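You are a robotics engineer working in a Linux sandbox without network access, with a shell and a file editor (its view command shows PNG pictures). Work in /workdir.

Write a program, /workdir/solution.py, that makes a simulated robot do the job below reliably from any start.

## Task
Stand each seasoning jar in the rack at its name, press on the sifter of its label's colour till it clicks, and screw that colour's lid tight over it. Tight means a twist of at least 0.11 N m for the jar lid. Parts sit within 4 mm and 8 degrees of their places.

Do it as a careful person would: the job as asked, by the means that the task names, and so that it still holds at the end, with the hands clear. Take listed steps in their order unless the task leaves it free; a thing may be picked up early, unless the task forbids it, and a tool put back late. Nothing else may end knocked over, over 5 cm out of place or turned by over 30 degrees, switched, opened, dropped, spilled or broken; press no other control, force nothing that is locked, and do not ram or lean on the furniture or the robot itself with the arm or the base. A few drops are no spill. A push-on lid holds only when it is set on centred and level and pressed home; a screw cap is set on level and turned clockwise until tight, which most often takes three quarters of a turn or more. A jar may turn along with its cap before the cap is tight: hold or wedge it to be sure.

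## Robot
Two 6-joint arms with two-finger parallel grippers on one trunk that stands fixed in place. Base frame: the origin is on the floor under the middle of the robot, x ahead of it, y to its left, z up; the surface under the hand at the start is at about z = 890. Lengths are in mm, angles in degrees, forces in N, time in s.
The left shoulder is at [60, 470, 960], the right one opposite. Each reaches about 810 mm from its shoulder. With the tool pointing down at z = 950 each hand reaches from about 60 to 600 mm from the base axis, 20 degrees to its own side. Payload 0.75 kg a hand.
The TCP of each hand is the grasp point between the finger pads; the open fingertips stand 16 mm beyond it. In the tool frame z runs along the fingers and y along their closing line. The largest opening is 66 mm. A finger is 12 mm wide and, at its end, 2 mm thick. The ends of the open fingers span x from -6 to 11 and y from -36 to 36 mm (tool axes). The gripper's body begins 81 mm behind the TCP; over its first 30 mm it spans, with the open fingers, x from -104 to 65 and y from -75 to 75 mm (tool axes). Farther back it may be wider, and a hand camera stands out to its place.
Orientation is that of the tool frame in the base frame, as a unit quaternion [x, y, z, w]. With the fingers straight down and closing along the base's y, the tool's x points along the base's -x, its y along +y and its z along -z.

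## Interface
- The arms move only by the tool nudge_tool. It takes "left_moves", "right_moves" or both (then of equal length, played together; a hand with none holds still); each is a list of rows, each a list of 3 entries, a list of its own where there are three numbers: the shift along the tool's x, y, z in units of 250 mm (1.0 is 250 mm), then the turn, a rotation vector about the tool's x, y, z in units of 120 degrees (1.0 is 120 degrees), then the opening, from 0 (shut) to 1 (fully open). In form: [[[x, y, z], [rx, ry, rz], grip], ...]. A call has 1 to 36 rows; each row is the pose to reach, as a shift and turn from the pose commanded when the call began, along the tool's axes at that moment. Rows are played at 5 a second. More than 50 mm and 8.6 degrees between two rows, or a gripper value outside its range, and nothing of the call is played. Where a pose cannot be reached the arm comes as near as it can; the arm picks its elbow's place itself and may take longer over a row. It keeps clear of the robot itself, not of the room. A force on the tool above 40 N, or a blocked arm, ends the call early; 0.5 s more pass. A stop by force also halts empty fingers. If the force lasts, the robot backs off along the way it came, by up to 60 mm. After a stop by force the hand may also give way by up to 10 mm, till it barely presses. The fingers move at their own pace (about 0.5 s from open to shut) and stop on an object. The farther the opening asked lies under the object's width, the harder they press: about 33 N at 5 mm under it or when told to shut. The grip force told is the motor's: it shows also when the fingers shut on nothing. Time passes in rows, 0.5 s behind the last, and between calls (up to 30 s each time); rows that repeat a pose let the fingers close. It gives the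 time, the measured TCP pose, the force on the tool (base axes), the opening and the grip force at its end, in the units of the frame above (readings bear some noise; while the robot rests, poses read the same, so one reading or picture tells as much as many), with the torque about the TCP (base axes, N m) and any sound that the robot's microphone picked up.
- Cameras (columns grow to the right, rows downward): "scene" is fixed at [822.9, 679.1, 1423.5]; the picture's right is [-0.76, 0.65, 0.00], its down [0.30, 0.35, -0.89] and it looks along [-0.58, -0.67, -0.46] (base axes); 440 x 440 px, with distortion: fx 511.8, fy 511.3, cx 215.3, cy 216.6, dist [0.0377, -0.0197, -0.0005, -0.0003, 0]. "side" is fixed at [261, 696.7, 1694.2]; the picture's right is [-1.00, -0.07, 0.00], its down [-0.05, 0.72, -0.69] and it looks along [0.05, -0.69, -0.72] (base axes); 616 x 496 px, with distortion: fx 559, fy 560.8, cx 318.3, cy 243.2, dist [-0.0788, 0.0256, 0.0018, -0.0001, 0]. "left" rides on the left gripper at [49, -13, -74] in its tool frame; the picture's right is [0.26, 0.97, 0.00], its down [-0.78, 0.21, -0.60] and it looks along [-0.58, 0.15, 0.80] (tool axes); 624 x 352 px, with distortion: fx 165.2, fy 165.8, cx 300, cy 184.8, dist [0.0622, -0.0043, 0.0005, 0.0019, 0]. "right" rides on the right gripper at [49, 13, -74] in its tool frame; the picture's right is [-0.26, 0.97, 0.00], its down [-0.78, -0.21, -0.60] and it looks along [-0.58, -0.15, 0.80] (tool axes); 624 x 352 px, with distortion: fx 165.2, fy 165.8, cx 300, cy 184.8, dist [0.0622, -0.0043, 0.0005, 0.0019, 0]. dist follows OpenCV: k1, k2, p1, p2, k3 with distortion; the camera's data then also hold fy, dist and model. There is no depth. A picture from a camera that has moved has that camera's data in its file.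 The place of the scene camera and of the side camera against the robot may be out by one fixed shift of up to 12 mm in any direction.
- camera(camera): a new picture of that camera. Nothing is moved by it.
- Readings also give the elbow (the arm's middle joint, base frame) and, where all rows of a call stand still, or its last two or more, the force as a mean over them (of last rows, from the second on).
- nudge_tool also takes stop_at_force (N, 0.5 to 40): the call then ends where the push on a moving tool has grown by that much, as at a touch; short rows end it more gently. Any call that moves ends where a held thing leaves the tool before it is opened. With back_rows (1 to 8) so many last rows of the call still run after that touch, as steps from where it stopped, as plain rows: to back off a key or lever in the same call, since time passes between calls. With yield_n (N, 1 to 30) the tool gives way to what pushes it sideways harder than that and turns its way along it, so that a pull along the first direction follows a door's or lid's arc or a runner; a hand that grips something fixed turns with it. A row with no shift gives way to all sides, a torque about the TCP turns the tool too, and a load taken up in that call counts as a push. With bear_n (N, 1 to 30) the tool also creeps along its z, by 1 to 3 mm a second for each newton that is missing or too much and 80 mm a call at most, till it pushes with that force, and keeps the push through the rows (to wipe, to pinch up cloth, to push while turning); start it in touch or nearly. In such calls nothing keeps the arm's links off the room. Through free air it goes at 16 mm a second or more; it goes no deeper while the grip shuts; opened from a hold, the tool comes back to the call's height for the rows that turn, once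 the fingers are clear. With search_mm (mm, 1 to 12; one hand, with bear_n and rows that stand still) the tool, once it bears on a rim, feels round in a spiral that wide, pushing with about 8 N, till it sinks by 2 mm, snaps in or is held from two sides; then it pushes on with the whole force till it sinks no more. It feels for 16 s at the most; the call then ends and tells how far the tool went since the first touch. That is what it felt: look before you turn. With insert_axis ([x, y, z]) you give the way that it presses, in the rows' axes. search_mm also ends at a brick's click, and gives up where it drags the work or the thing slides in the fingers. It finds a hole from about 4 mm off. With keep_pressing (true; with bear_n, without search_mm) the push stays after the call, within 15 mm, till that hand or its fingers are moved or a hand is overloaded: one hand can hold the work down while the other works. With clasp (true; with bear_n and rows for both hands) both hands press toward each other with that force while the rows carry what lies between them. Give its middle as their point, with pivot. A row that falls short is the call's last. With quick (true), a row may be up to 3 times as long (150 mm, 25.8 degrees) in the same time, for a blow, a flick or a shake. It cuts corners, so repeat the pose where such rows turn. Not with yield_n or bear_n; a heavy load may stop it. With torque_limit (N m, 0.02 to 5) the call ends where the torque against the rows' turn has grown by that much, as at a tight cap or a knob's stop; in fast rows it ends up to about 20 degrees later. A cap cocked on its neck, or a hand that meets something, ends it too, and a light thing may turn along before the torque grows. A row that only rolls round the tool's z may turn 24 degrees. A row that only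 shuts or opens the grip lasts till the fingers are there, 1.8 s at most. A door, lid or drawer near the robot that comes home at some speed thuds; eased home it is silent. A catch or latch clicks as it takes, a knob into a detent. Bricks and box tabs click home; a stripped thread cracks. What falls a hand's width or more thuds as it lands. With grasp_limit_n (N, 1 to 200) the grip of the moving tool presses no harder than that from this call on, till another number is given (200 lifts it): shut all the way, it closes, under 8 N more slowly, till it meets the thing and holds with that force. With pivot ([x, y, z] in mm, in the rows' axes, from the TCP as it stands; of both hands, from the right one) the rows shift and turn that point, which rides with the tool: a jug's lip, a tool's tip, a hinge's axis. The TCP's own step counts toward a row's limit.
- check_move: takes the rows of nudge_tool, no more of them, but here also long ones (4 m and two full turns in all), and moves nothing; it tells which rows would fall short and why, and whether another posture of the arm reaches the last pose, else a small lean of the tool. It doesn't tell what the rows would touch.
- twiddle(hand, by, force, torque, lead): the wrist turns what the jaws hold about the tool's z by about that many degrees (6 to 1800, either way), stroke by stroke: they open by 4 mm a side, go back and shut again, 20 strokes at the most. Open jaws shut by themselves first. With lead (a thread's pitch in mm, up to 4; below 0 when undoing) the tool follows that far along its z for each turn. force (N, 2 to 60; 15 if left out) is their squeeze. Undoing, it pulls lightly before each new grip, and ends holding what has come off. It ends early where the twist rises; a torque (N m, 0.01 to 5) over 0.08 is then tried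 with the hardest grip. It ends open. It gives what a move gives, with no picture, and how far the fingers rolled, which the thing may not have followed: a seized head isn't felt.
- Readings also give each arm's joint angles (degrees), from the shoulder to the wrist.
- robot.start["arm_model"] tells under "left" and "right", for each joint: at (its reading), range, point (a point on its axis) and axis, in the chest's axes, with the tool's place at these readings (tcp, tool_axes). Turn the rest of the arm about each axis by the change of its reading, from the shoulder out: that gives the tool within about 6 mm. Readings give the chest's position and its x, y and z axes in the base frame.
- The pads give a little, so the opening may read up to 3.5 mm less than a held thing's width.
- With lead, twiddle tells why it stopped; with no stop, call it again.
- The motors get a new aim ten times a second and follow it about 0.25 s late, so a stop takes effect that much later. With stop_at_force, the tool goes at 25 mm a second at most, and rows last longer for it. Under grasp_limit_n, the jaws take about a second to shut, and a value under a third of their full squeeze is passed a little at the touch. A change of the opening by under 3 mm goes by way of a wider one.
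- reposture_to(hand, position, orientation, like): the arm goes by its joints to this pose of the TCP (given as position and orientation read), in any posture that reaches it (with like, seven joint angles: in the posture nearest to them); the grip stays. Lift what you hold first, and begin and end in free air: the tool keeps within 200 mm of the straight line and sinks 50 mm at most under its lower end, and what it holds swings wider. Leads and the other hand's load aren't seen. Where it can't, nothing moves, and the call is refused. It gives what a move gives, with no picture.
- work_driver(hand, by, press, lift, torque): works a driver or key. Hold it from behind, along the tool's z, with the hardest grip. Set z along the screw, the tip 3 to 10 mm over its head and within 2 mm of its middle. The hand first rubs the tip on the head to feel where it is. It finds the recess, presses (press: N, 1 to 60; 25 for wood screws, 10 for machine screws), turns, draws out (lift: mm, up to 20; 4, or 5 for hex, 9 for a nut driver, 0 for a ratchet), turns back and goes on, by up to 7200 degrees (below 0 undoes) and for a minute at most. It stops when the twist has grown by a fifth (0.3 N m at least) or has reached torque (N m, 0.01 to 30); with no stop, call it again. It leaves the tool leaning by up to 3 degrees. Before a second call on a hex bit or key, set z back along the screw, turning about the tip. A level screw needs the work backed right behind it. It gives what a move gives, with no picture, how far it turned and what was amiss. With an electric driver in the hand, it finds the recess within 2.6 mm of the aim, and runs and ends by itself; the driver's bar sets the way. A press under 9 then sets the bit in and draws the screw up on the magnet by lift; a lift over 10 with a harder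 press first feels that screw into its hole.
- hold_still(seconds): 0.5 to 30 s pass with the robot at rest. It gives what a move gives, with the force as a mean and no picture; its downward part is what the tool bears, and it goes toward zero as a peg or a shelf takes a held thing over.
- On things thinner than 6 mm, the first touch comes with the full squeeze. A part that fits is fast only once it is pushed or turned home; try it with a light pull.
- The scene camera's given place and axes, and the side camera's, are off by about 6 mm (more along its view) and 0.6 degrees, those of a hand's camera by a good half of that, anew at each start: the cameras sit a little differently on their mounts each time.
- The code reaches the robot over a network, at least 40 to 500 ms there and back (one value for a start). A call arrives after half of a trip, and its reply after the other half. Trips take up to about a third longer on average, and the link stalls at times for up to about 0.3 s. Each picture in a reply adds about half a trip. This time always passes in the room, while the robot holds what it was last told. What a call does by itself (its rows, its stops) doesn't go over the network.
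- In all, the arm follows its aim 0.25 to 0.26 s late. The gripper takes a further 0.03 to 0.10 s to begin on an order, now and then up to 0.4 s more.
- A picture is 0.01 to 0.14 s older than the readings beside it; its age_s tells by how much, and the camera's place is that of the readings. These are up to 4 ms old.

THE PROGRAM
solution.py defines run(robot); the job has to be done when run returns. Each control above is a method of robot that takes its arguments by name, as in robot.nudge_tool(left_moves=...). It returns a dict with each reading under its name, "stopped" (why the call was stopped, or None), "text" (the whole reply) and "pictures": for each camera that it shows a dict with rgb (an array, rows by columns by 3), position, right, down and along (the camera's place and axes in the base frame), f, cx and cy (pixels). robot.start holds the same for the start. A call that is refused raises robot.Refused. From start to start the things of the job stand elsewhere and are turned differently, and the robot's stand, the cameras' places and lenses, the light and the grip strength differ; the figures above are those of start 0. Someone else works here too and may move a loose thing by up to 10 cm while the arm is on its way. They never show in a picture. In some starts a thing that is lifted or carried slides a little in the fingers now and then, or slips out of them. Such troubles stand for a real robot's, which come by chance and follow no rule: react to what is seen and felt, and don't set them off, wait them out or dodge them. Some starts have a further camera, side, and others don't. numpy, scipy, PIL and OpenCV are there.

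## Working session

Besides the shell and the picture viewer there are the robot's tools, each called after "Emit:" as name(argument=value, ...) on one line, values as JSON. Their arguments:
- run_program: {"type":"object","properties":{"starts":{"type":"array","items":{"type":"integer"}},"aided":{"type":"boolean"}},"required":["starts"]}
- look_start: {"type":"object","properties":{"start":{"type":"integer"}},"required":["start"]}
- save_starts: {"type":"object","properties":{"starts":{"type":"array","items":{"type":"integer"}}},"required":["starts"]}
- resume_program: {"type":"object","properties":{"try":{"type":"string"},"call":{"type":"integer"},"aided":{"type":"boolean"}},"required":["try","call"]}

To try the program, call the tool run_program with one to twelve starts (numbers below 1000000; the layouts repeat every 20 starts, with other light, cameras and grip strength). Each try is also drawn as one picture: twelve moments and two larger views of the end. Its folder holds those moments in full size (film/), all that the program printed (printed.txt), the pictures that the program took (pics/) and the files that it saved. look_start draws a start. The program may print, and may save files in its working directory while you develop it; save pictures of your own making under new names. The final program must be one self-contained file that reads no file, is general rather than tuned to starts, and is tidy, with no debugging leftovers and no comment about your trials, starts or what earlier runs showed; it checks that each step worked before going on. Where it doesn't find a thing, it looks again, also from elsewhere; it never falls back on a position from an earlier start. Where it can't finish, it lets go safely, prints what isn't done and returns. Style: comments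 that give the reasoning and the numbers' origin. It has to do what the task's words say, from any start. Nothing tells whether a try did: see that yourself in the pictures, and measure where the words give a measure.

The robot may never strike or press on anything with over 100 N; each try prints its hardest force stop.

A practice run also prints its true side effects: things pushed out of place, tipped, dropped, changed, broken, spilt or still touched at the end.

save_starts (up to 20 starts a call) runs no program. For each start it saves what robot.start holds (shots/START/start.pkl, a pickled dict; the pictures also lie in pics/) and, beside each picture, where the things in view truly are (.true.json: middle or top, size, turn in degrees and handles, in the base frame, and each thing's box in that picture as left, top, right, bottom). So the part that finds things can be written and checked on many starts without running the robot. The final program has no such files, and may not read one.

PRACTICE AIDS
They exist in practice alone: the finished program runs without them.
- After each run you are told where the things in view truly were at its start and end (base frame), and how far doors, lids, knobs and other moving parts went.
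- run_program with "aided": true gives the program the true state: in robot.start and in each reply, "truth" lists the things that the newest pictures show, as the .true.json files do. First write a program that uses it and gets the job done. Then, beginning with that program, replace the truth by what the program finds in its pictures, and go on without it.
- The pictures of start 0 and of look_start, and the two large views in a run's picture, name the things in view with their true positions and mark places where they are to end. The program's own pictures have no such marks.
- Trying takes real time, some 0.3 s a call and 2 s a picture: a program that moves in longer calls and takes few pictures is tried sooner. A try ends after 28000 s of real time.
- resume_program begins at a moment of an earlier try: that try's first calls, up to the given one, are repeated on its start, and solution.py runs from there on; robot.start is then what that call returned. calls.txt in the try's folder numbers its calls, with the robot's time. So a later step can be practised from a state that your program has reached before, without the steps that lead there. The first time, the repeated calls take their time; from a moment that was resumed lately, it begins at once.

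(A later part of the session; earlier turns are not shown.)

Emit:
run_program(starts=[252,253,254,255,256,257,258,259,261,264,267,270], aided=false)

```text
start 252: the program ran to its end; ended at 1169 s after 748 calls; force stops 0; side effects: none; picture: runs/025_start252/film.png
truly, at the start (base frame, mm): seasoning rack middle [530.0, 63.0, 904.0], turned -90.0 degrees; chilli jar middle [558.0, 287.0, 929.0], turned -146.0 degrees; sesame jar middle [463.0, 321.0, 929.0], turned 126.0 degrees; seaweed jar middle [551.0, 409.0, 929.0], turned 32.0 degrees; sea salt jar middle [440.0, 241.0, 929.0], turned 127.0 degrees; jar sifter middle [406.0, 36.0, 896.0], turned -82.0 degrees; jar lid middle [444.0, -341.0, 904.0], turned -64.0 degrees; jar sifter middle [435.0, 149.0, 896.0], turned -96.0 degrees; jar lid middle [505.0, -149.0, 904.0], turned 123.0 degrees; jar sifter middle [441.0, -37.0, 896.0], turned -72.0 degrees; jar lid middle [403.0, -108.0, 904.0], turned -171.0 degrees; jar sifter middle [420.0, 90.0, 896.0], turned -91.0 degrees; jar lid middle [447.0, -233.0, 904.0], turned -18.0 degrees; teaspoon middle [620.0, 300.0, 897.0], turned -90.0 degrees; kitchen scale tare button middle [654.0, 5.0, 909.0], slid to -0.0 (shut 0.0, open 2.0)
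truly, at the end (base frame, mm): seasoning rack middle [531.0, 63.0, 904.0], turned -90.0 degrees; chilli jar middle [537.0, 172.0, 939.0], turned 179.0 degrees; sesame jar middle [537.0, 100.0, 939.0], turned 91.0 degrees; seaweed jar middle [538.0, 28.0, 939.0], turned 0.0 degrees; sea salt jar middle [539.0, -46.0, 939.0], turned 91.0 degrees; jar sifter middle [537.0, 172.0, 976.0], turned -62.0 degrees; jar lid middle [537.0, 172.0, 972.0], turned -7.0 degrees; jar sifter middle [537.0, 100.0, 976.0], turned -90.0 degrees; jar lid middle [537.0, 100.0, 972.0], turned 154.0 degrees; jar sifter middle [538.0, 28.0, 976.0], turned -64.0 degrees; jar lid middle [538.0, 28.0, 972.0], turned -142.0 degrees; jar sifter middle [539.0, -46.0, 976.0], turned -107.0 degrees; jar lid middle [539.0, -46.0, 972.0], turned -5.0 degrees; teaspoon middle [620.0, 300.0, 897.0], turned -90.0 degrees; mug middle [680.0, -330.0, 937.0], turned 110.0 degrees
truly, parts that move: kitchen scale tare button slides from 0 (shut) to 2 (open) mm: -0 at the start, -0 to -0 on the way, -0 at the end; kettle switch turns from 0 (shut) to 14 (open) degrees: 0 at the start, 0 to 0 on the way, 0 at the end; kettle lid turns from 0 (shut) to 82 (open) degrees: -0 at the start, -0 to -0 on the way, -0 at the end
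screw lid green - the green lid has been moved

start 253: the program ran to its end; ended at 1031 s after 601 calls; force stops 0; side effects: none; picture: runs/025_start253/film.png
truly, at the start (base frame, mm): seasoning rack middle [414.0, 49.0, 904.0], turned -95.0 degrees; chilli jar middle [419.0, 281.0, 929.0], turned 52.0 degrees; sesame jar middle [314.0, 400.0, 929.0], turned 109.0 degrees; seaweed jar middle [404.0, 402.0, 929.0], turned -39.0 degrees; sea salt jar middle [310.0, 284.0, 929.0], turned 113.0 degrees; jar sifter middle [315.0, 16.0, 896.0], turned -92.0 degrees; jar lid middle [310.0, -274.0, 904.0], turned -30.0 degrees; jar sifter middle [314.0, 206.0, 896.0], turned 58.0 degrees; jar lid middle [468.0, -185.0, 904.0], turned -140.0 degrees; jar sifter middle [302.0, -64.0, 896.0], turned -66.0 degrees; jar lid middle [319.0, -151.0, 904.0], turned -101.0 degrees; jar sifter middle [306.0, 115.0, 896.0], turned -79.0 degrees; jar lid middle [459.0, -269.0, 904.0], turned -133.0 degrees; cereal bowl middle [590.0, -130.0, 921.0], turned -90.0 degrees; kitchen scale tare button middle [554.0, 5.0, 909.0], slid to -0.0 (shut 0.0, open 2.0); mug middle [580.0, -330.0, 937.0], turned 110.0 degrees
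truly, at the end (base frame, mm): seasoning rack middle [414.0, 49.0, 904.0], turned -95.0 degrees; chilli jar middle [431.0, 156.0, 939.0], turned -4.0 degrees; sesame jar middle [426.0, 84.0, 939.0], turned 85.0 degrees; seaweed jar middle [418.0, 13.0, 939.0], turned -97.0 degrees; sea salt jar middle [413.0, -60.0, 939.0], turned 82.0 degrees; jar sifter middle [431.0, 156.0, 976.0], turned -71.0 degrees; jar lid middle [431.0, 156.0, 972.0], turned 16.0 degrees; jar sifter middle [426.0, 84.0, 976.0], turned 60.0 degrees; jar lid middle [426.0, 84.0, 972.0], turned -120.0 degrees; jar sifter middle [418.0, 13.0, 976.0], turned -53.0 degrees; jar lid middle [418.0, 13.0, 972.0], turned -96.0 degrees; jar sifter middle [413.0, -60.0, 976.0], turned -100.0 degrees; jar lid middle [413.0, -60.0, 972.0], turned -111.0 degrees; teaspoon middle [520.0, 300.0, 897.0], turned -90.0 degrees; mug middle [580.0, -330.0, 937.0], turned 110.0 degrees; kettle switch middle [614.0, 262.0, 928.0], turned to 0.0 degrees (shut 0.0, open 14.0)
truly, parts that move: kitchen scale tare button slides from 0 (shut) to 2 (open) mm: -0 at the start, -0 to -0 on the way, -0 at the end; kettle switch turns from 0 (shut) to 14 (open) degrees: 0 at the start, 0 to 0 on the way, 0 at the end; kettle lid turns from 0 (shut) to 82 (open) degrees: -0 at the start, -0 to -0 on the way, -0 at the end

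start 254: the program ran to its end; ended at 1054 s after 608 calls; force stops 0; side effects: none; picture: runs/025_start254/film.png
truly, at the start (base frame, mm): seasoning rack middle [428.0, 24.0, 904.0], turned -97.0 degrees; chilli jar middle [447.0, 235.0, 929.0], turned 57.0 degrees; sesame jar middle [352.0, 358.0, 929.0], turned -102.0 degrees; seaweed jar middle [462.0, 360.0, 929.0], turned 87.0 degrees; sea salt jar middle [349.0, 226.0, 929.0], turned -95.0 degrees; jar sifter middle [297.0, -85.0, 896.0], turned -131.0 degrees; jar lid middle [317.0, -370.0, 904.0], turned 47.0 degrees; jar sifter middle [320.0, 139.0, 896.0], turned -105.0 degrees; jar lid middle [442.0, -238.0, 904.0], turned -150.0 degrees; jar sifter middle [291.0, -161.0, 896.0], turned 177.0 degrees; jar lid middle [357.0, -184.0, 904.0], turned 82.0 degrees; jar sifter middle [310.0, 67.0, 896.0], turned -119.0 degrees; jar lid middle [409.0, -379.0, 904.0], turned -152.0 degrees; cereal bowl middle [590.0, -180.0, 921.0], turned -90.0 degrees; kitchen scale tare button middle [554.0, -45.0, 909.0], slid to -0.0 (shut 0.0, open 2.0); teaspoon middle [520.0, 250.0, 897.0], turned -90.0 degrees
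truly, at the end (base frame, mm): seasoning rack middle [428.0, 24.0, 904.0], turned -97.0 degrees; chilli jar middle [448.0, 129.0, 939.0], turned 84.0 degrees; sesame jar middle [440.0, 59.0, 939.0], turned -95.0 degrees; seaweed jar middle [431.0, -14.0, 939.0], turned 83.0 degrees; sea salt jar middle [423.0, -84.0, 939.0], turned -96.0 degrees; jar sifter middle [448.0, 129.0, 976.0], turned -108.0 degrees; jar lid middle [448.0, 129.0, 972.0], turned 87.0 degrees; jar sifter middle [440.0, 59.0, 976.0], turned -101.0 degrees; jar lid middle [440.0, 59.0, 972.0], turned -126.0 degrees; jar sifter middle [431.0, -14.0, 976.0], turned 175.0 degrees; jar lid middle [431.0, -14.0, 972.0], turned 91.0 degrees; jar sifter middle [423.0, -84.0, 976.0], turned -145.0 degrees; jar lid middle [423.0, -84.0, 972.0], turned -120.0 degrees; teaspoon middle [520.0, 250.0, 897.0], turned -90.0 degrees; mug middle [580.0, -380.0, 937.0], turned 110.0 degrees; kettle switch middle [613.0, 213.0, 928.0], turned to 0.0 degrees (shut 0.0, open 14.0)
truly, parts that move: kitchen scale tare button slides from 0 (shut) to 2 (open) mm: -0 at the start, -0 to -0 on the way, -0 at the end; kettle switch turns from 0 (shut) to 14 (open) degrees: 0 at the start, 0 to 0 on the way, 0 at the end; kettle lid turns from 0 (shut) to 82 (open) degrees: -0 at the start, -0 to -0 on the way, -0 at the end

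start 255: the program ran to its end; ended at 1341 s after 749 calls; force stops 0; side effects: none; picture: runs/025_start255/film.png
truly, at the start (base frame, mm): seasoning rack middle [473.0, 57.0, 904.0], turned -83.0 degrees; chilli jar middle [490.0, 281.0, 929.0], turned -150.0 degrees; sesame jar middle [425.0, 353.0, 929.0], turned -6.0 degrees; seaweed jar middle [495.0, 386.0, 929.0], turned -21.0 degrees; sea salt jar middle [406.0, 256.0, 929.0], turned -139.0 degrees; jar sifter middle [348.0, -40.0, 896.0], turned -54.0 degrees; jar lid middle [399.0, -292.0, 904.0], turned -74.0 degrees; jar sifter middle [310.0, 156.0, 896.0], turned -136.0 degrees; jar lid middle [511.0, -158.0, 904.0], turned -112.0 degrees; jar sifter middle [342.0, -123.0, 896.0], turned -2.0 degrees; jar lid middle [387.0, -194.0, 904.0], turned -144.0 degrees; jar sifter middle [354.0, 61.0, 896.0], turned -119.0 degrees; jar lid middle [477.0, -299.0, 904.0], turned -149.0 degrees; cereal bowl middle [640.0, -130.0, 921.0], turned -90.0 degrees; kitchen scale tare button middle [604.0, 5.0, 909.0], slid to -0.0 (shut 0.0, open 2.0); teaspoon middle [570.0, 300.0, 897.0], turned -90.0 degrees
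truly, at the end (base frame, mm): seasoning rack middle [473.0, 57.0, 904.0], turned -83.0 degrees; chilli jar middle [467.0, 166.0, 939.0], turned -172.0 degrees; sesame jar middle [476.0, 94.0, 939.0], turned 7.0 degrees; seaweed jar middle [485.0, 23.0, 939.0], turned -84.0 degrees; sea salt jar middle [494.0, -48.0, 939.0], turned -174.0 degrees; jar sifter middle [467.0, 166.0, 976.0], turned -28.0 degrees; jar lid middle [467.0, 166.0, 972.0], turned -25.0 degrees; jar sifter middle [476.0, 94.0, 976.0], turned -131.0 degrees; jar lid middle [476.0, 94.0, 972.0], turned -77.0 degrees; jar sifter middle [485.0, 23.0, 976.0], turned 13.0 degrees; jar lid middle [485.0, 23.0, 972.0], turned -137.0 degrees; jar sifter middle [494.0, -48.0, 976.0], turned -139.0 degrees; jar lid middle [494.0, -48.0, 972.0], turned -133.0 degrees; teaspoon middle [570.0, 300.0, 897.0], turned -90.0 degrees; mug middle [630.0, -330.0, 937.0], turned 110.0 degrees; kettle switch middle [663.0, 263.0, 928.0], turned to 0.0 degrees (shut 0.0, open 14.0)
truly, parts that move: kitchen scale tare button slides from 0 (shut) to 2 (open) mm: -0 at the start, -0 to -0 on the way, -0 at the end; kettle switch turns from 0 (shut) to 14 (open) degrees: 0 at the start, 0 to 0 on the way, 0 at the end; kettle lid turns from 0 (shut) to 82 (open) degrees: -0 at the start, -0 to -0 on the way, -0 at the end
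screw lid yellow - the left hand does not get to the yellow lid

start 256: the program ran to its end; ended at 1091 s after 579 calls; force stops 0; side effects: none; picture: runs/025_start256/film.png
truly, at the start (base frame, mm): seasoning rack middle [413.0, 10.0, 904.0], turned -90.0 degrees; chilli jar middle [452.0, 200.0, 929.0], turned -87.0 degrees; sesame jar middle [372.0, 305.0, 929.0], turned 86.0 degrees; seaweed jar middle [450.0, 330.0, 929.0], turned 91.0 degrees; sea salt jar middle [324.0, 230.0, 929.0], turned 136.0 degrees; jar sifter middle [309.0, -71.0, 896.0], turned -90.0 degrees; jar lid middle [372.0, -307.0, 904.0], turned -166.0 degrees; jar sifter middle [285.0, 156.0, 896.0], turned -23.0 degrees; jar lid middle [471.0, -231.0, 904.0], turned -33.0 degrees; jar sifter middle [277.0, -139.0, 896.0], turned -121.0 degrees; jar lid middle [349.0, -217.0, 904.0], turned -24.0 degrees; jar sifter middle [297.0, 41.0, 896.0], turned 170.0 degrees; jar lid middle [465.0, -317.0, 904.0], turned -173.0 degrees; cereal bowl middle [590.0, -180.0, 921.0], turned -90.0 degrees; teaspoon middle [520.0, 250.0, 897.0], turned -90.0 degrees; kitchen scale tare button middle [554.0, -45.0, 909.0], slid to -0.0 (shut 0.0, open 2.0)
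truly, at the end (base frame, mm): seasoning rack middle [412.0, 10.0, 904.0], turned -90.0 degrees; chilli jar middle [421.0, 118.0, 939.0], turned -91.0 degrees; sesame jar middle [421.0, 47.0, 939.0], turned 90.0 degrees; seaweed jar middle [419.0, -27.0, 939.0], turned 90.0 degrees; sea salt jar middle [419.0, -97.0, 939.0], turned 89.0 degrees; jar sifter middle [421.0, 118.0, 976.0], turned -73.0 degrees; jar lid middle [421.0, 118.0, 972.0], turned -172.0 degrees; jar sifter middle [421.0, 47.0, 976.0], turned -18.0 degrees; jar lid middle [421.0, 47.0, 972.0], turned -9.0 degrees; jar sifter middle [419.0, -27.0, 976.0], turned -127.0 degrees; jar lid middle [419.0, -27.0, 972.0], turned -14.0 degrees; jar sifter middle [419.0, -97.0, 976.0], turned 145.0 degrees; jar lid middle [419.0, -97.0, 972.0], turned -148.0 degrees; mug middle [580.0, -380.0, 937.0], turned 110.0 degrees; teaspoon middle [520.0, 250.0, 897.0], turned -90.0 degrees; kettle switch middle [613.0, 213.0, 928.0], turned to 0.0 degrees (shut 0.0, open 14.0)
truly, parts that move: kitchen scale tare button slides from 0 (shut) to 2 (open) mm: -0 at the start, -0 to -0 on the way, -0 at the end; kettle switch turns from 0 (shut) to 14 (open) degrees: 0 at the start, 0 to 0 on the way, 0 at the end; kettle lid turns from 0 (shut) to 82 (open) degrees: -0 at the start, -0 to -0 on the way, -0 at the end; cutlery drawer slides from 0 (shut) to 420 (open) mm: 0 at the start, 0 to 0 on the way, 0 at the end

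start 257: the program ran to its end; ended at 1269 s after 661 calls; force stops 0; side effects: none; picture: runs/025_start257/film.png
truly, at the start (base frame, mm): seasoning rack middle [446.0, -22.0, 904.0], turned 90.0 degrees; chilli jar middle [435.0, 193.0, 929.0], turned 142.0 degrees; sesame jar middle [300.0, 257.0, 929.0], turned 48.0 degrees; seaweed jar middle [424.0, 312.0, 929.0], turned -84.0 degrees; sea salt jar middle [274.0, 184.0, 929.0], turned -84.0 degrees; jar sifter middle [358.0, 53.0, 896.0], turned -171.0 degrees; jar lid middle [373.0, -376.0, 904.0], turned -40.0 degrees; jar sifter middle [335.0, 137.0, 896.0], turned 105.0 degrees; jar lid middle [415.0, -230.0, 904.0], turned 89.0 degrees; jar sifter middle [306.0, -15.0, 896.0], turned 50.0 degrees; jar lid middle [318.0, -242.0, 904.0], turned -98.0 degrees; jar sifter middle [303.0, 58.0, 896.0], turned -176.0 degrees; jar lid middle [469.0, -367.0, 904.0], turned -66.0 degrees; cereal bowl middle [590.0, -180.0, 921.0], turned -90.0 degrees; mug middle [580.0, -380.0, 937.0], turned 110.0 degrees; kitchen scale tare button middle [554.0, -45.0, 909.0], slid to -0.0 (shut 0.0, open 2.0)
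truly, at the end (base frame, mm): seasoning rack middle [446.0, -22.0, 904.0], turned 90.0 degrees; chilli jar middle [438.0, -130.0, 939.0], turned 91.0 degrees; sesame jar middle [437.0, -58.0, 939.0], turned 0.0 degrees; seaweed jar middle [437.0, 15.0, 939.0], turned -90.0 degrees; sea salt jar middle [438.0, 86.0, 939.0], turned -93.0 degrees; jar sifter middle [438.0, -129.0, 976.0], turned -159.0 degrees; jar lid middle [438.0, -129.0, 972.0], turned -13.0 degrees; jar sifter middle [437.0, -58.0, 976.0], turned 86.0 degrees; jar lid middle [437.0, -58.0, 972.0], turned 101.0 degrees; jar sifter middle [437.0, 15.0, 976.0], turned 67.0 degrees; jar lid middle [437.0, 15.0, 972.0], turned -87.0 degrees; jar sifter middle [438.0, 86.0, 976.0], turned -166.0 degrees; jar lid middle [438.0, 86.0, 972.0], turned -27.0 degrees; mug middle [580.0, -380.0, 937.0], turned 110.0 degrees; teaspoon middle [520.0, 250.0, 897.0], turned -90.0 degrees; kettle switch middle [613.0, 213.0, 928.0], turned to 0.0 degrees (shut 0.0, open 14.0)
truly, parts that move: kitchen scale tare button slides from 0 (shut) to 2 (open) mm: -0 at the start, -0 to -0 on the way, -0 at the end; kettle switch turns from 0 (shut) to 14 (open) degrees: 0 at the start, 0 to 0 on the way, 0 at the end; kettle lid turns from 0 (shut) to 82 (open) degrees: -0 at the start, -0 to -0 on the way, -0 at the end

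start 258: the program ran to its end; ended at 711 s after 433 calls; force stops 32, the hardest at 44 N; side effects: sj sifter1 is still touched; picture: runs/025_start258/film.png
truly, at the start (base frame, mm): seasoning rack middle [484.0, -49.0, 904.0], turned -85.0 degrees; chilli jar middle [451.0, 155.0, 929.0], turned -82.0 degrees; sesame jar middle [487.0, 240.0, 929.0], turned -76.0 degrees; seaweed jar middle [573.0, 264.0, 929.0], turned 83.0 degrees; sea salt jar middle [380.0, 106.0, 929.0], turned -76.0 degrees; jar sifter middle [365.0, -117.0, 896.0], turned 46.0 degrees; jar lid middle [354.0, -382.0, 904.0], turned -132.0 degrees; jar sifter middle [379.0, 20.0, 896.0], turned -23.0 degrees; jar lid middle [453.0, -306.0, 904.0], turned -135.0 degrees; jar sifter middle [386.0, -192.0, 896.0], turned -58.0 degrees; jar lid middle [322.0, -291.0, 904.0], turned -138.0 degrees; jar sifter middle [365.0, -51.0, 896.0], turned 17.0 degrees; jar lid middle [445.0, -402.0, 904.0], turned 53.0 degrees; cereal bowl middle [640.0, -280.0, 921.0], turned -90.0 degrees; kitchen scale tare button middle [604.0, -145.0, 909.0], slid to -0.0 (shut 0.0, open 2.0); mug middle [630.0, -480.0, 937.0], turned 110.0 degrees
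truly, at the end (base frame, mm): seasoning rack middle [484.0, -49.0, 904.0], turned -85.0 degrees; chilli jar middle [481.0, 59.0, 939.0], turned -84.0 degrees; sesame jar middle [440.0, 31.0, 957.0], turned -58.0 degrees; seaweed jar middle [496.0, -79.0, 942.0], turned 95.0 degrees; sea salt jar middle [501.0, -157.0, 939.0], turned -85.0 degrees; jar sifter middle [365.0, -117.0, 896.0], turned 46.0 degrees; jar lid middle [354.0, -382.0, 904.0], turned -132.0 degrees; jar sifter middle [494.0, 3.0, 958.0], turned -30.0 degrees; jar lid middle [453.0, -306.0, 904.0], turned -135.0 degrees; jar sifter middle [496.0, -72.0, 978.0], turned -100.0 degrees; jar lid middle [322.0, -291.0, 904.0], turned -138.0 degrees; jar sifter middle [501.0, -157.0, 976.0], turned 0.0 degrees; jar lid middle [445.0, -402.0, 904.0], turned 53.0 degrees; teaspoon middle [570.0, 150.0, 897.0], turned -90.0 degrees; kitchen scale tare button middle [604.0, -145.0, 909.0], slid to -0.0 (shut 0.0, open 2.0); kettle switch middle [663.0, 112.0, 928.0], turned to 0.0 degrees (shut 0.0, open 14.0)
truly, parts that move: kitchen scale tare button slides from 0 (shut) to 2 (open) mm: -0 at the start, -0 to -0 on the way, -0 at the end; kettle switch turns from 0 (shut) to 14 (open) degrees: 0 at the start, 0 to 0 on the way, 0 at the end; kettle lid turns from 0 (shut) to 82 (open) degrees: -0 at the start, -0 to -0 on the way, -0 at the end
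 its limit at 42 N (the readings are from after the stop); the commanded pose is now the measured one
screw lid blue - the right arm was stopped: stopped in row 5 (right hand): the force on the tool passed its limit at 40 N (the readings are from after the stop); the commanded pose is now the measured one
screw lid green - the right arm was stopped: stopped in row 5 (right hand): the force on the tool passed its limit at 40 N (the readings are from after the stop); the commanded pose is now the measured one
screw lid green - the right arm was stopped: stopped in row 5 (right hand): the force on the tool passed its limit at 40 N (the readings are from after the stop); the commanded pose is now the measured one
screw lid green - the right arm was stopped: stopped in row 6 (right hand): the force on the tool passed its limit at 40 N (the readings are from after the stop); the commanded pose is now the measured one
screw lid green - the right arm was stopped: stopped in row 5 (right hand): the force on the tool passed its limit at 40 N (the readings are from after the stop); the commanded pose is now the measured one
screw lid blue - the right arm was stopped: stopped in row 6 (right hand): the force on the tool passed its limit at 40 N (the readings are from after the stop); the commanded pose is now the measured one
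screw lid blue - the right arm was stopped: stopped in row 5 (right hand): the force on the tool passed its limit at 40 N (the readings are from after the stop); the commanded pose is now the measured one
screw lid blue - the right arm was stopped: stopped in row 6 (right hand): the force on the tool passed its limit at 41 N (the readings are from after the stop); the commanded pose is now the measured one
screw lid blue - the right arm was stopped: stopped in row 5 (right hand): the force on the tool passed its limit at 42 N (the readings are from after the stop); the commanded pose is now the measured one
Not done: the green jar has no tight lid; any later step on it is left out.
Not done: the blue jar has no tight lid; any later step on it is left out.
withdraw - the right arm was stopped: stopped in row 6 (right hand): the force on the tool passed its limit at 40 N (the readings are from after the stop); the commanded pose is now the measured one
withdraw - the right arm was stopped: stopped in row 5 (right hand): the force on the tool passed its limit at 41 N (the readings are from after the stop); the commanded pose is now the measured one

start 259: the program ran to its end; ended at 1237 s after 714 calls; force stops 0; side effects: none; picture: runs/025_start259/film.png
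truly, at the start (base frame, mm): seasoning rack middle [485.0, -17.0, 904.0], turned -88.0 degrees; chilli jar middle [505.0, 181.0, 929.0], turned -19.0 degrees; sesame jar middle [394.0, 318.0, 929.0], turned -112.0 degrees; seaweed jar middle [482.0, 294.0, 929.0], turned 133.0 degrees; sea salt jar middle [325.0, 242.0, 929.0], turned -95.0 degrees; jar sifter middle [365.0, 21.0, 896.0], turned -171.0 degrees; jar lid middle [352.0, -335.0, 904.0], turned -68.0 degrees; jar sifter middle [429.0, 202.0, 896.0], turned -107.0 degrees; jar lid middle [507.0, -232.0, 904.0], turned 38.0 degrees; jar sifter middle [378.0, -116.0, 896.0], turned 103.0 degrees; jar lid middle [370.0, -260.0, 904.0], turned 19.0 degrees; jar sifter middle [362.0, 136.0, 896.0], turned -41.0 degrees; jar lid middle [483.0, -382.0, 904.0], turned -112.0 degrees; kitchen scale tare button middle [604.0, -45.0, 909.0], slid to -0.0 (shut 0.0, open 2.0); teaspoon middle [570.0, 250.0, 897.0], turned -90.0 degrees; cereal bowl middle [640.0, -180.0, 921.0], turned -90.0 degrees
truly, at the end (base frame, mm): seasoning rack middle [485.0, -17.0, 904.0], turned -88.0 degrees; chilli jar middle [490.0, 92.0, 939.0], turned 2.0 degrees; sesame jar middle [492.0, 20.0, 939.0], turned 180.0 degrees; seaweed jar middle [493.0, -53.0, 939.0], turned 91.0 degrees; sea salt jar middle [495.0, -125.0, 939.0], turned -88.0 degrees; jar sifter middle [490.0, 92.0, 976.0], turned -159.0 degrees; jar lid middle [490.0, 92.0, 972.0], turned -18.0 degrees; jar sifter middle [492.0, 20.0, 976.0], turned -122.0 degrees; jar lid middle [492.0, 20.0, 972.0], turned 51.0 degrees; jar sifter middle [493.0, -53.0, 976.0], turned 95.0 degrees; jar lid middle [493.0, -53.0, 972.0], turned 27.0 degrees; jar sifter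 middle [495.0, -125.0, 976.0], turned -68.0 degrees; jar lid middle [495.0, -125.0, 972.0], turned -87.0 degrees; teaspoon middle [570.0, 250.0, 897.0], turned -90.0 degrees; mug middle [630.0, -380.0, 937.0], turned 110.0 degrees; cereal bowl middle [640.0, -180.0, 921.0], turned -90.0 degrees
truly, parts that move: kitchen scale tare button slides from 0 (shut) to 2 (open) mm: -0 at the start, -0 to -0 on the way, -0 at the end; kettle switch turns from 0 (shut) to 14 (open) degrees: 0 at the start, 0 to 0 on the way, 0 at the end; kettle lid turns from 0 (shut) to 82 (open) degrees: -0 at the start, -0 to -0 on the way, -0 at the end; cutlery drawer slides from 0 (shut) to 420 (open) mm: 0 at the start, 0 to 0 on the way, 0 at the end

start 261: the program ran to its end; ended at 1119 s after 634 calls; force stops 0; side effects: none; picture: runs/025_start261/film.png
truly, at the start (base frame, mm): seasoning rack middle [500.0, 16.0, 904.0], turned -93.0 degrees; chilli jar middle [426.0, 238.0, 929.0], turned -58.0 degrees; sesame jar middle [428.0, 328.0, 929.0], turned 49.0 degrees; seaweed jar middle [508.0, 306.0, 929.0], turned -27.0 degrees; sea salt jar middle [349.0, 187.0, 929.0], turned 156.0 degrees; jar sifter middle [370.0, -15.0, 896.0], turned 119.0 degrees; jar lid middle [518.0, -352.0, 904.0], turned -10.0 degrees; jar sifter middle [336.0, 114.0, 896.0], turned -90.0 degrees; jar lid middle [448.0, -232.0, 904.0], turned -119.0 degrees; jar sifter middle [335.0, -166.0, 896.0], turned 110.0 degrees; jar lid middle [407.0, -147.0, 904.0], turned -84.0 degrees; jar sifter middle [395.0, 71.0, 896.0], turned -136.0 degrees; jar lid middle [529.0, -188.0, 904.0], turned 154.0 degrees; teaspoon middle [570.0, 250.0, 897.0], turned -90.0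 degrees; kitchen scale tare button middle [604.0, -45.0, 909.0], slid to -0.0 (shut 0.0, open 2.0); cereal bowl middle [640.0, -180.0, 921.0], turned -90.0 degrees
truly, at the end (base frame, mm): seasoning rack middle [500.0, 16.0, 904.0], turned -93.0 degrees; chilli jar middle [513.0, 124.0, 939.0], turned -91.0 degrees; sesame jar middle [509.0, 52.0, 939.0], turned -2.0 degrees; seaweed jar middle [505.0, -21.0, 939.0], turned -93.0 degrees; sea salt jar middle [502.0, -93.0, 939.0], turned 88.0 degrees; jar sifter middle [513.0, 124.0, 976.0], turned 137.0 degrees; jar lid middle [513.0, 124.0, 972.0], turned 55.0 degrees; jar sifter middle [509.0, 52.0, 976.0], turned -81.0 degrees; jar lid middle [509.0, 52.0, 972.0], turned -96.0 degrees; jar sifter middle [505.0, -21.0, 976.0], turned 107.0 degrees; jar lid middle [505.0, -21.0, 972.0], turned -82.0 degrees; jar sifter middle [502.0, -93.0, 976.0], turned -153.0 degrees; jar lid middle [502.0, -93.0, 972.0], turned 166.0 degrees; teaspoon middle [570.0, 250.0, 897.0], turned -90.0 degrees; mug middle [630.0, -380.0, 937.0], turned 110.0 degrees; kettle switch middle [663.0, 213.0, 928.0], turned to 0.0 degrees (shut 0.0, open 14.0)
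truly, parts that move: kitchen scale tare button slides from 0 (shut) to 2 (open) mm: -0 at the start, -0 to -0 on the way, -0 at the end; kettle switch turns from 0 (shut) to 14 (open) degrees: 0 at the start, 0 to 0 on the way, 0 at the end; kettle lid turns from 0 (shut) to 82 (open) degrees: -0 at the start, -0 to -0 on the way, -0 at the end; cutlery drawer slides from 0 (shut) to 420 (open) mm: 0 at the start, 0 to 0 on the way, 0 at the end

start 264: the program ran to its end; ended at 1097 s after 626 calls; force stops 0; side effects: none; picture: runs/025_start264/film.png
truly, at the start (base frame, mm): seasoning rack middle [451.0, 14.0, 904.0], turned -93.0 degrees; chilli jar middle [414.0, 224.0, 929.0], turned -78.0 degrees; sesame jar middle [359.0, 308.0, 929.0], turned -173.0 degrees; seaweed jar middle [450.0, 313.0, 929.0], turned -34.0 degrees; sea salt jar middle [356.0, 110.0, 929.0], turned -25.0 degrees; jar sifter middle [324.0, -70.0, 896.0], turned -150.0 degrees; jar lid middle [329.0, -334.0, 904.0], turned -110.0 degrees; jar sifter middle [306.0, 211.0, 896.0], turned -169.0 degrees; jar lid middle [411.0, -232.0, 904.0], turned -72.0 degrees; jar sifter middle [338.0, -187.0, 896.0], turned -149.0 degrees; jar lid middle [338.0, -256.0, 904.0], turned 169.0 degrees; jar sifter middle [350.0, 38.0, 896.0], turned 18.0 degrees; jar lid middle [433.0, -360.0, 904.0], turned 61.0 degrees; kitchen scale tare button middle [554.0, -45.0, 909.0], slid to -0.0 (shut 0.0, open 2.0); teaspoon middle [520.0, 250.0, 897.0], turned -90.0 degrees; cereal bowl middle [590.0, -180.0, 921.0], turned -90.0 degrees
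truly, at the end (base frame, mm): seasoning rack middle [451.0, 14.0, 904.0], turned -93.0 degrees; chilli jar middle [464.0, 122.0, 939.0], turned -94.0 degrees; sesame jar middle [461.0, 50.0, 939.0], turned 178.0 degrees; seaweed jar middle [457.0, -23.0, 939.0], turned -92.0 degrees; sea salt jar middle [453.0, -94.0, 939.0], turned -3.0 degrees; jar sifter middle [464.0, 122.0, 976.0], turned -128.0 degrees; jar lid middle [464.0, 122.0, 972.0], turned -58.0 degrees; jar sifter middle [461.0, 50.0, 976.0], turned -171.0 degrees; jar lid middle [461.0, 50.0, 972.0], turned -48.0 degrees; jar sifter middle [457.0, -23.0, 976.0], turned -171.0 degrees; jar lid middle [457.0, -23.0, 972.0], turned 177.0 degrees; jar sifter middle [453.0, -94.0, 976.0], turned 3.0 degrees; jar lid middle [453.0, -94.0, 972.0], turned 94.0 degrees; teaspoon middle [520.0, 250.0, 897.0], turned -90.0 degrees; mug middle [580.0, -380.0, 937.0], turned 110.0 degrees; kettle switch middle [613.0, 212.0, 928.0], turned to 0.0 degrees (shut 0.0, open 14.0)
truly, parts that move: kitchen scale tare button slides from 0 (shut) to 2 (open) mm: -0 at the start, -0 to -0 on the way, -0 at the end; kettle switch turns from 0 (shut) to 14 (open) degrees: 0 at the start, 0 to 0 on the way, 0 at the end; kettle lid turns from 0 (shut) to 82 (open) degrees: -0 at the start, -0 to -0 on the way, -0 at the end

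start 267: the program ran to its end; ended at 1050 s after 701 calls; force stops 0; side effects: none; picture: runs/025_start267/film.png
truly, at the start (base frame, mm): seasoning rack middle [439.0, -27.0, 904.0], turned -98.0 degrees; chilli jar middle [406.0, 221.0, 929.0], turned -94.0 degrees; sesame jar middle [354.0, 324.0, 929.0], turned -8.0 degrees; seaweed jar middle [420.0, 312.0, 929.0], turned -92.0 degrees; sea salt jar middle [327.0, 147.0, 929.0], turned -82.0 degrees; jar sifter middle [326.0, -45.0, 896.0], turned -10.0 degrees; jar lid middle [329.0, -341.0, 904.0], turned -11.0 degrees; jar sifter middle [334.0, 210.0, 896.0], turned -177.0 degrees; jar lid middle [429.0, -241.0, 904.0], turned -61.0 degrees; jar sifter middle [323.0, -140.0, 896.0], turned -9.0 degrees; jar lid middle [327.0, -221.0, 904.0], turned -84.0 degrees; jar sifter middle [321.0, 32.0, 896.0], turned -103.0 degrees; jar lid middle [414.0, -356.0, 904.0], turned 172.0 degrees; teaspoon middle [520.0, 250.0, 897.0], turned -90.0 degrees; cereal bowl middle [590.0, -180.0, 921.0], turned -90.0 degrees; kitchen scale tare button middle [554.0, -45.0, 909.0], slid to -0.0 (shut 0.0, open 2.0)
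truly, at the end (base frame, mm): seasoning rack middle [439.0, -27.0, 904.0], turned -98.0 degrees; chilli jar middle [462.0, 79.0, 939.0], turned -98.0 degrees; sesame jar middle [451.0, 8.0, 939.0], turned -8.0 degrees; seaweed jar middle [441.0, -65.0, 939.0], turned -98.0 degrees; sea salt jar middle [433.0, -135.0, 939.0], turned -98.0 degrees; jar sifter middle [462.0, 79.0, 976.0], turned 13.0 degrees; jar lid middle [462.0, 79.0, 972.0], turned -36.0 degrees; jar sifter middle [451.0, 8.0, 976.0], turned -158.0 degrees; jar lid middle [451.0, 8.0, 972.0], turned -40.0 degrees; jar sifter middle [441.0, -65.0, 976.0], turned -17.0 degrees; jar lid middle [441.0, -65.0, 972.0], turned -65.0 degrees; jar sifter middle [433.0, -135.0, 976.0], turned -122.0 degrees; jar lid middle [433.0, -135.0, 972.0], turned -168.0 degrees; mug middle [580.0, -380.0, 937.0], turned 110.0 degrees; teaspoon middle [520.0, 250.0, 897.0], turned -90.0 degrees; cereal bowl middle [590.0, -180.0, 921.0], turned -90.0 degrees
truly, parts that move: kitchen scale tare button slides from 0 (shut) to 2 (open) mm: -0 at the start, -0 to -0 on the way, -0 at the end; kettle lid turns from 0 (shut) to 82 (open) degrees: -0 at the start, -0 to -0 on the way, -0 at the end; kettle switch turns from 0 (shut) to 14 (open) degrees: 0 at the start, 0 to 0 on the way, 0 at the end
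press sifter yellow - the yellow sifter does not fit the yellow jar
screw lid green - the green lid has been moved

start 270: the program ran to its end; ended at 984 s after 624 calls; force stops 0; side effects: none; picture: runs/025_start270/film.png
truly, at the start (base frame, mm): seasoning rack middle [472.0, 9.0, 904.0], turned -81.0 degrees; chilli jar middle [430.0, 205.0, 929.0], turned -82.0 degrees; sesame jar middle [367.0, 314.0, 929.0], turned 100.0 degrees; seaweed jar middle [502.0, 261.0, 929.0], turned -131.0 degrees; sea salt jar middle [359.0, 150.0, 929.0], turned 41.0 degrees; jar sifter middle [360.0, -102.0, 896.0], turned 66.0 degrees; jar lid middle [372.0, -395.0, 904.0], turned -167.0 degrees; jar sifter middle [349.0, 73.0, 896.0], turned 151.0 degrees; jar lid middle [524.0, -240.0, 904.0], turned 156.0 degrees; jar sifter middle [350.0, -166.0, 896.0], turned 69.0 degrees; jar lid middle [429.0, -233.0, 904.0], turned -142.0 degrees; jar sifter middle [369.0, -20.0, 896.0], turned -20.0 degrees; jar lid middle [473.0, -325.0, 904.0], turned 112.0 degrees; cereal bowl middle [640.0, -230.0, 921.0], turned -90.0 degrees; teaspoon middle [570.0, 200.0, 897.0], turned -90.0 degrees; kitchen scale tare button middle [604.0, -95.0, 909.0], slid to -0.0 (shut 0.0, open 2.0)
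truly, at the end (base frame, mm): seasoning rack middle [472.0, 9.0, 904.0], turned -81.0 degrees; chilli jar middle [463.0, 116.0, 939.0], turned -80.0 degrees; sesame jar middle [474.0, 46.0, 939.0], turned 98.0 degrees; seaweed jar middle [485.0, -25.0, 939.0], turned -172.0 degrees; sea salt jar middle [497.0, -96.0, 939.0], turned 8.0 degrees; jar sifter middle [463.0, 116.0, 976.0], turned 86.0 degrees; jar lid middle [463.0, 116.0, 972.0], turned -109.0 degrees; jar sifter middle [474.0, 46.0, 976.0], turned 158.0 degrees; jar lid middle [474.0, 46.0, 972.0], turned -180.0 degrees; jar sifter middle [485.0, -25.0, 976.0], turned 67.0 degrees; jar lid middle [485.0, -25.0, 972.0], turned -134.0 degrees; jar sifter middle [497.0, -96.0, 976.0], turned -33.0 degrees; jar lid middle [497.0, -96.0, 972.0], turned 134.0 degrees; mug middle [630.0, -430.0, 937.0], turned 110.0 degrees; teaspoon middle [570.0, 200.0, 897.0], turned -90.0 degrees; cereal bowl middle [640.0, -230.0, 921.0], turned -90.0 degrees
truly, parts that move: kitchen scale tare button slides from 0 (shut) to 2 (open) mm: -0 at the start, -0 to -0 on the way, -0 at the end; kettle switch turns from 0 (shut) to 14 (open) degrees: 0 at the start, 0 to 0 on the way, 0 at the end; kettle lid turns from 0 (shut) to 82 (open) degrees: -0 at the start, -0 to -0 on the way, -0 at the end; cutlery drawer slides from 0 (shut) to 420 (open) mm: 0 at the start, 0 to 0 on the way, 0 at the end
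```

```bash
cd /workdir/runs/025_start258; cut -c1-170 printed.txt | head -50; ls film pics | head -40; wc -l calls.txt
```

```text
press sifter yellow - the yellow sifter has not clicked
press sifter yellow - the yellow sifter has not clicked
press sifter yellow - the right arm was stopped: stopped in row 9 (right hand): the force on the tool passed its limit at 41 N (the readings are from after the stop); the
press sifter yellow - the right arm was stopped: stopped in row 5 (right hand): the force on the tool passed its limit at 40 N (the readings are from after the stop); the
press sifter red - the right arm was stopped: stopped in row 5 (right hand): the force on the tool passed its limit at 43 N (the readings are from after the stop); the co
press sifter red - the right arm was stopped: stopped in row 5 (right hand): the force on the tool passed its limit at 43 N (the readings are from after the stop); the co
press sifter red - the right arm was stopped: stopped in row 5 (right hand): the force on the tool passed its limit at 43 N (the readings are from after the stop); the co
press sifter red - the right arm was stopped: stopped in row 5 (right hand): the force on the tool passed its limit at 42 N (the readings are from after the stop); the co
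press sifter yellow - the right arm was stopped: stopped in row 5 (right hand): the force on the tool passed its limit at 41 N (the readings are from after the stop); the
press sifter yellow - the right arm was stopped: stopped in row 5 (right hand): the force on the tool passed its limit at 40 N (the readings are from after the stop); the
press sifter yellow - the right arm was stopped: stopped in row 5 (right hand): the force on the tool passed its limit at 40 N (the readings are from after the stop); the
press sifter yellow - the right arm was stopped: stopped in row 6 (right hand): the force on the tool passed its limit at 41 N (the readings are from after the stop); the
press sifter red - the right arm was stopped: stopped in row 6 (right hand): the force on the tool passed its limit at 40 N (the readings are from after the stop); the co
press sifter red - the right arm was stopped: stopped in row 5 (right hand): the force on the tool passed its limit at 41 N (the readings are from after the stop); the co
press sifter red - the right arm was stopped: stopped in row 5 (right hand): the force on the tool passed its limit at 40 N (the readings are from after the stop); the co
press sifter red - the right arm was stopped: stopped in row 5 (right hand): the force on the tool passed its limit at 41 N (the readings are from after the stop); the co
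Not done: the yellow jar has no sifter; any later step on it is left out.
Not done: the red jar has no sifter; any later step on it is left out.
screw lid green - the right arm was stopped: stopped in row 5 (right hand): the force on the tool passed its limit at 42 N (the readings are from after the stop); the com
screw lid green - the right arm was stopped: stopped in row 6 (right hand): the force on the tool passed its limit at 40 N (the readings are from after the stop); the com
screw lid green - the right arm was stopped: stopped in row 5 (right hand): the force on the tool passed its limit at 40 N (the readings are from after the stop); the com
screw lid green - the right arm was stopped: stopped in row 5 (right hand): the force on the tool passed its limit at 44 N (the readings are from after the stop); the com
screw lid blue - the right arm was stopped: stopped in row 5 (right hand): the force on the tool passed its limit at 40 N (the readings are from after the stop); the comm
screw lid blue - the right arm was stopped: stopped in row 5 (right hand): the force on the tool passed its limit at 42 N (the readings are from after the stop); the comm
screw lid blue - the right arm was stopped: stopped in row 5 (right hand): the force on the tool passed its limit at 42 N (the readings are from after the stop); the comm
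screw lid blue - the right arm was stopped: stopped in row 5 (right hand): the force on the tool passed its limit at 40 N (the readings are from after the stop); the comm
screw lid green - the right arm was stopped: stopped in row 5 (right hand): the force on the tool passed its limit at 40 N (the readings are from after the stop); the com
screw lid green - the right arm was stopped: stopped in row 5 (right hand): the force on the tool passed its limit at 40 N (the readings are from after the stop); the com
screw lid green - the right arm was stopped: stopped in row 6 (right hand): the force on the tool passed its limit at 40 N (the readings are from after the stop); the com
screw lid green - the right arm was stopped: stopped in row 5 (right hand): the force on the tool passed its limit at 40 N (the readings are from after the stop); the com
screw lid blue - the right arm was stopped: stopped in row 6 (right hand): the force on the tool passed its limit at 40 N (the readings are from after the stop); the comm
screw lid blue - the right arm was stopped: stopped in row 5 (right hand): the force on the tool passed its limit at 40 N (the readings are from after the stop); the comm
screw lid blue - the right arm was stopped: stopped in row 6 (right hand): the force on the tool passed its limit at 41 N (the readings are from after the stop); the comm
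screw lid blue - the right arm was stopped: stopped in row 5 (right hand): the force on the tool passed its limit at 42 N (the readings are from after the stop); the comm
Not done: the green jar has no tight lid; any later step on it is left out.
Not done: the blue jar has no tight lid; any later step on it is left out.
withdraw - the right arm was stopped: stopped in row 6 (right hand): the force on the tool passed its limit at 40 N (the readings are from after the stop); the commanded 
withdraw - the right arm was stopped: stopped in row 5 (right hand): the force on the tool passed its limit at 41 N (the readings are from after the stop); the commanded 
film:
00_0s.png
01_29s.png
02_65s.png
03_90s.png
04_132s.png
05_169s.png
06_237s.png
07_293s.png
08_408s.png
09_503s.png
10_655s.png
11_711s.png

pics:
000_left.json
000_left.png
000_right.json
000_right.png
000_scene.json
000_scene.png
000_side.json
000_side.png
004_left.json
004_left.png
006_left.json
006_left.png
009_left.json
009_left.png
012_left.json
012_left.png
014_left.json
014_left.png
017_left.json
017_left.png
019_left.json
019_left.png
022_left.json
022_left.png
026_right.json
433 calls.txt
```

View /workdir/runs/025_start258/film.png

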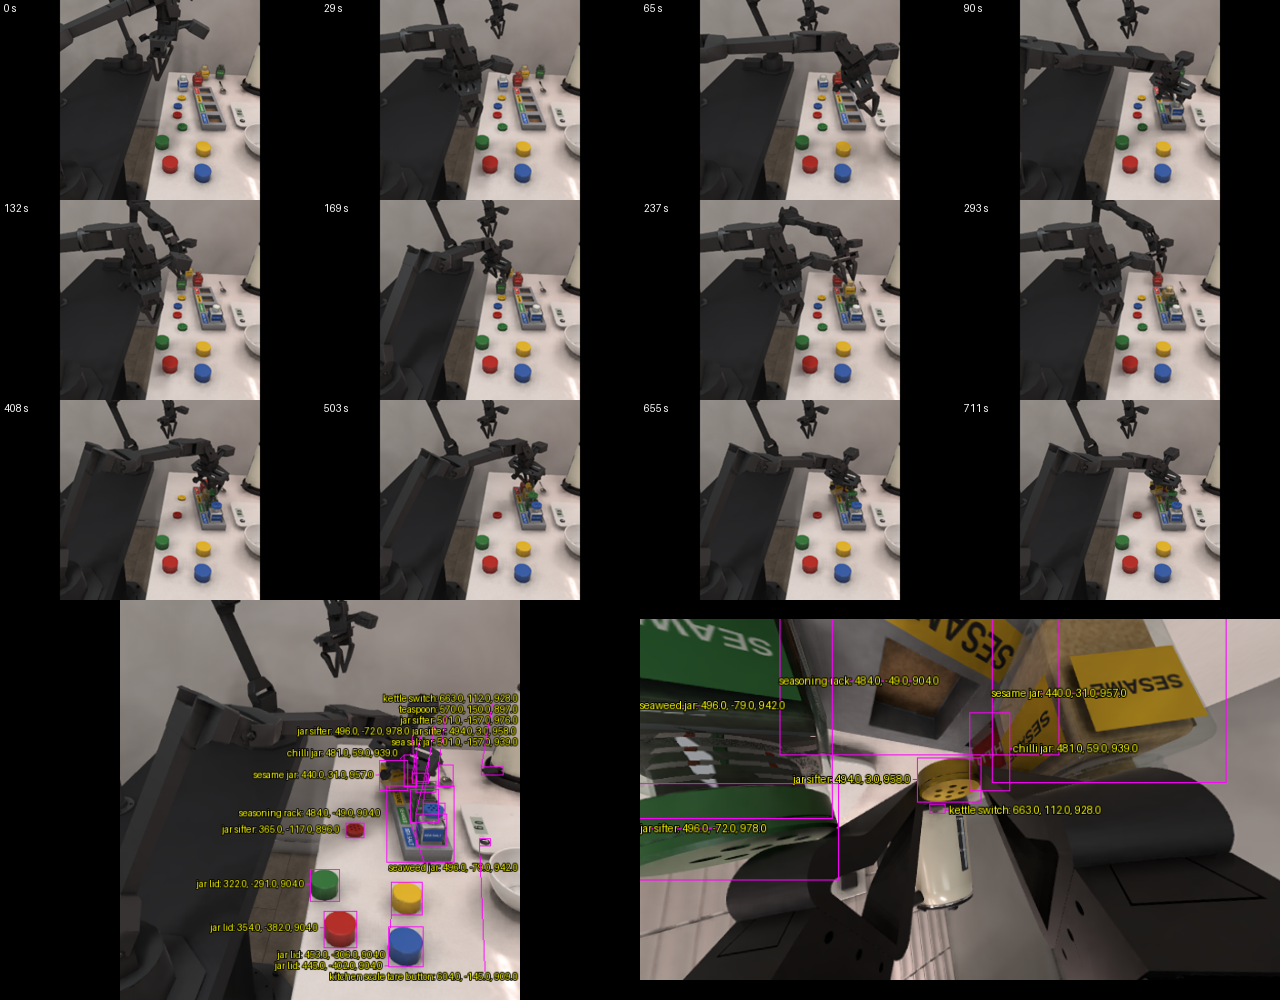

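```bash
cd /workdir/runs/025_start258; sed -n 290,410p calls.txt | cut -c1-230; ls pics | grep png | awk -F_ '$1>=285' | tr '\n' ' '
```

```text
290 451.1 s nudge_tool
291 452.6 s nudge_tool
292 452.9 s camera
293 454.7 s nudge_tool
294 456.1 s nudge_tool
295 457.4 s nudge_tool
296 458.6 s nudge_tool
297 459.9 s nudge_tool
298 461.2 s nudge_tool
299 462.4 s nudge_tool
300 462.8 s camera
301 464.3 s nudge_tool
302 466.0 s nudge_tool
303 467.4 s nudge_tool
304 467.8 s camera
305 469.7 s nudge_tool
306 471.4 s nudge_tool
307 471.7 s camera
308 473.4 s nudge_tool
309 474.7 s nudge_tool
310 476.1 s nudge_tool
311 478.0 s nudge_tool
312 478.4 s camera
313 480.0 s nudge_tool
314 480.3 s camera
315 482.4 s nudge_tool
316 482.8 s camera
317 484.6 s nudge_tool
318 486.0 s nudge_tool
319 486.3 s camera
320 488.2 s nudge_tool
321 488.5 s camera
322 490.5 s nudge_tool
323 492.3 s nudge_tool
324 493.9 s nudge_tool
325 495.2 s nudge_tool
326 496.4 s nudge_tool
327 497.8 s nudge_tool
328 499.4 s nudge_tool
329 499.8 s camera
330 501.7 s nudge_tool
331 503.4 s nudge_tool
332 503.8 s camera
333 505.5 s nudge_tool
334 507.0 s nudge_tool
335 508.5 s nudge_tool
336 510.0 s nudge_tool
337 514.6 s nudge_tool
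338 514.9 s camera
339 515.6 s camera
340 518.5 s nudge_tool
341 522.7 s nudge_tool
342 523.1 s camera
343 525.2 s nudge_tool
344 528.9 s nudge_tool
345 529.2 s camera
346 531.3 s nudge_tool
347 535.0 s nudge_tool
348 535.3 s camera
349 537.6 s nudge_tool
350 541.2 s nudge_tool
351 541.5 s camera
352 543.7 s nudge_tool
353 547.5 s nudge_tool
354 547.8 s camera
355 549.9 s nudge_tool
356 553.6 s nudge_tool
357 553.9 s camera
358 556.1 s nudge_tool
359 559.7 s nudge_tool
360 560.1 s camera
361 562.4 s nudge_tool
362 565.9 s nudge_tool
363 566.3 s camera
364 568.5 s nudge_tool
365 572.1 s nudge_tool
366 572.5 s camera
367 574.8 s nudge_tool
368 578.5 s nudge_tool
369 578.8 s camera
370 581.1 s nudge_tool
371 584.8 s nudge_tool
372 585.1 s camera
373 587.3 s nudge_tool
374 591.0 s nudge_tool
375 591.4 s camera
376 593.6 s nudge_tool
377 597.2 s nudge_tool
378 597.5 s camera
379 599.7 s nudge_tool
380 603.3 s nudge_tool
381 603.7 s camera
382 605.8 s nudge_tool
383 609.5 s nudge_tool
384 609.8 s camera
385 612.0 s nudge_tool
386 615.7 s nudge_tool
387 616.1 s camera
388 618.3 s nudge_tool
389 621.9 s nudge_tool
390 622.2 s camera
391 624.4 s nudge_tool
392 628.0 s nudge_tool
393 628.3 s camera
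394 630.5 s nudge_tool
395 634.1 s nudge_tool
396 634.5 s camera
397 636.7 s nudge_tool
398 640.3 s nudge_tool
399 640.6 s camera
400 642.7 s nudge_tool
401 646.4 s nudge_tool
402 646.7 s camera
403 648.8 s nudge_tool
404 652.5 s nudge_tool
405 652.9 s camera
406 655.1 s nudge_tool
407 658.7 s nudge_tool
408 659.1 s camera
409 661.2 s nudge_tool
410 665.1 s nudge_tool
288_right.png 290_right.png 299_right.png 302_right.png 307_right.png 309_right.png 311_right.png 321_right.png 323_right.png 327_right.png 330_right.png 334_right.png 342_right.png 346_right.png 349_right.png 355_right.png 357_right.png 359_right.png 362_right.png 364_right.png 372_right.png 376_right.png 382_right.png 383_right.png 386_right.png 389_right.png 393_right.png 396_right.png 399_right.png 402_right.png 406_right.png 409_right.png 412_right.png 415_right.png 418_right.png 422_right.png 425_right.png 428_right.png 431_right.png 434_right.png 437_right.png 441_right.png 444_right.png 447_right.png 450_right.png 453_right.png 457_right.png 460_right.png 463_right.png 466_right.png 469_right.png 473_right.png 476_right.png 479_right.png 482_right.png 
```

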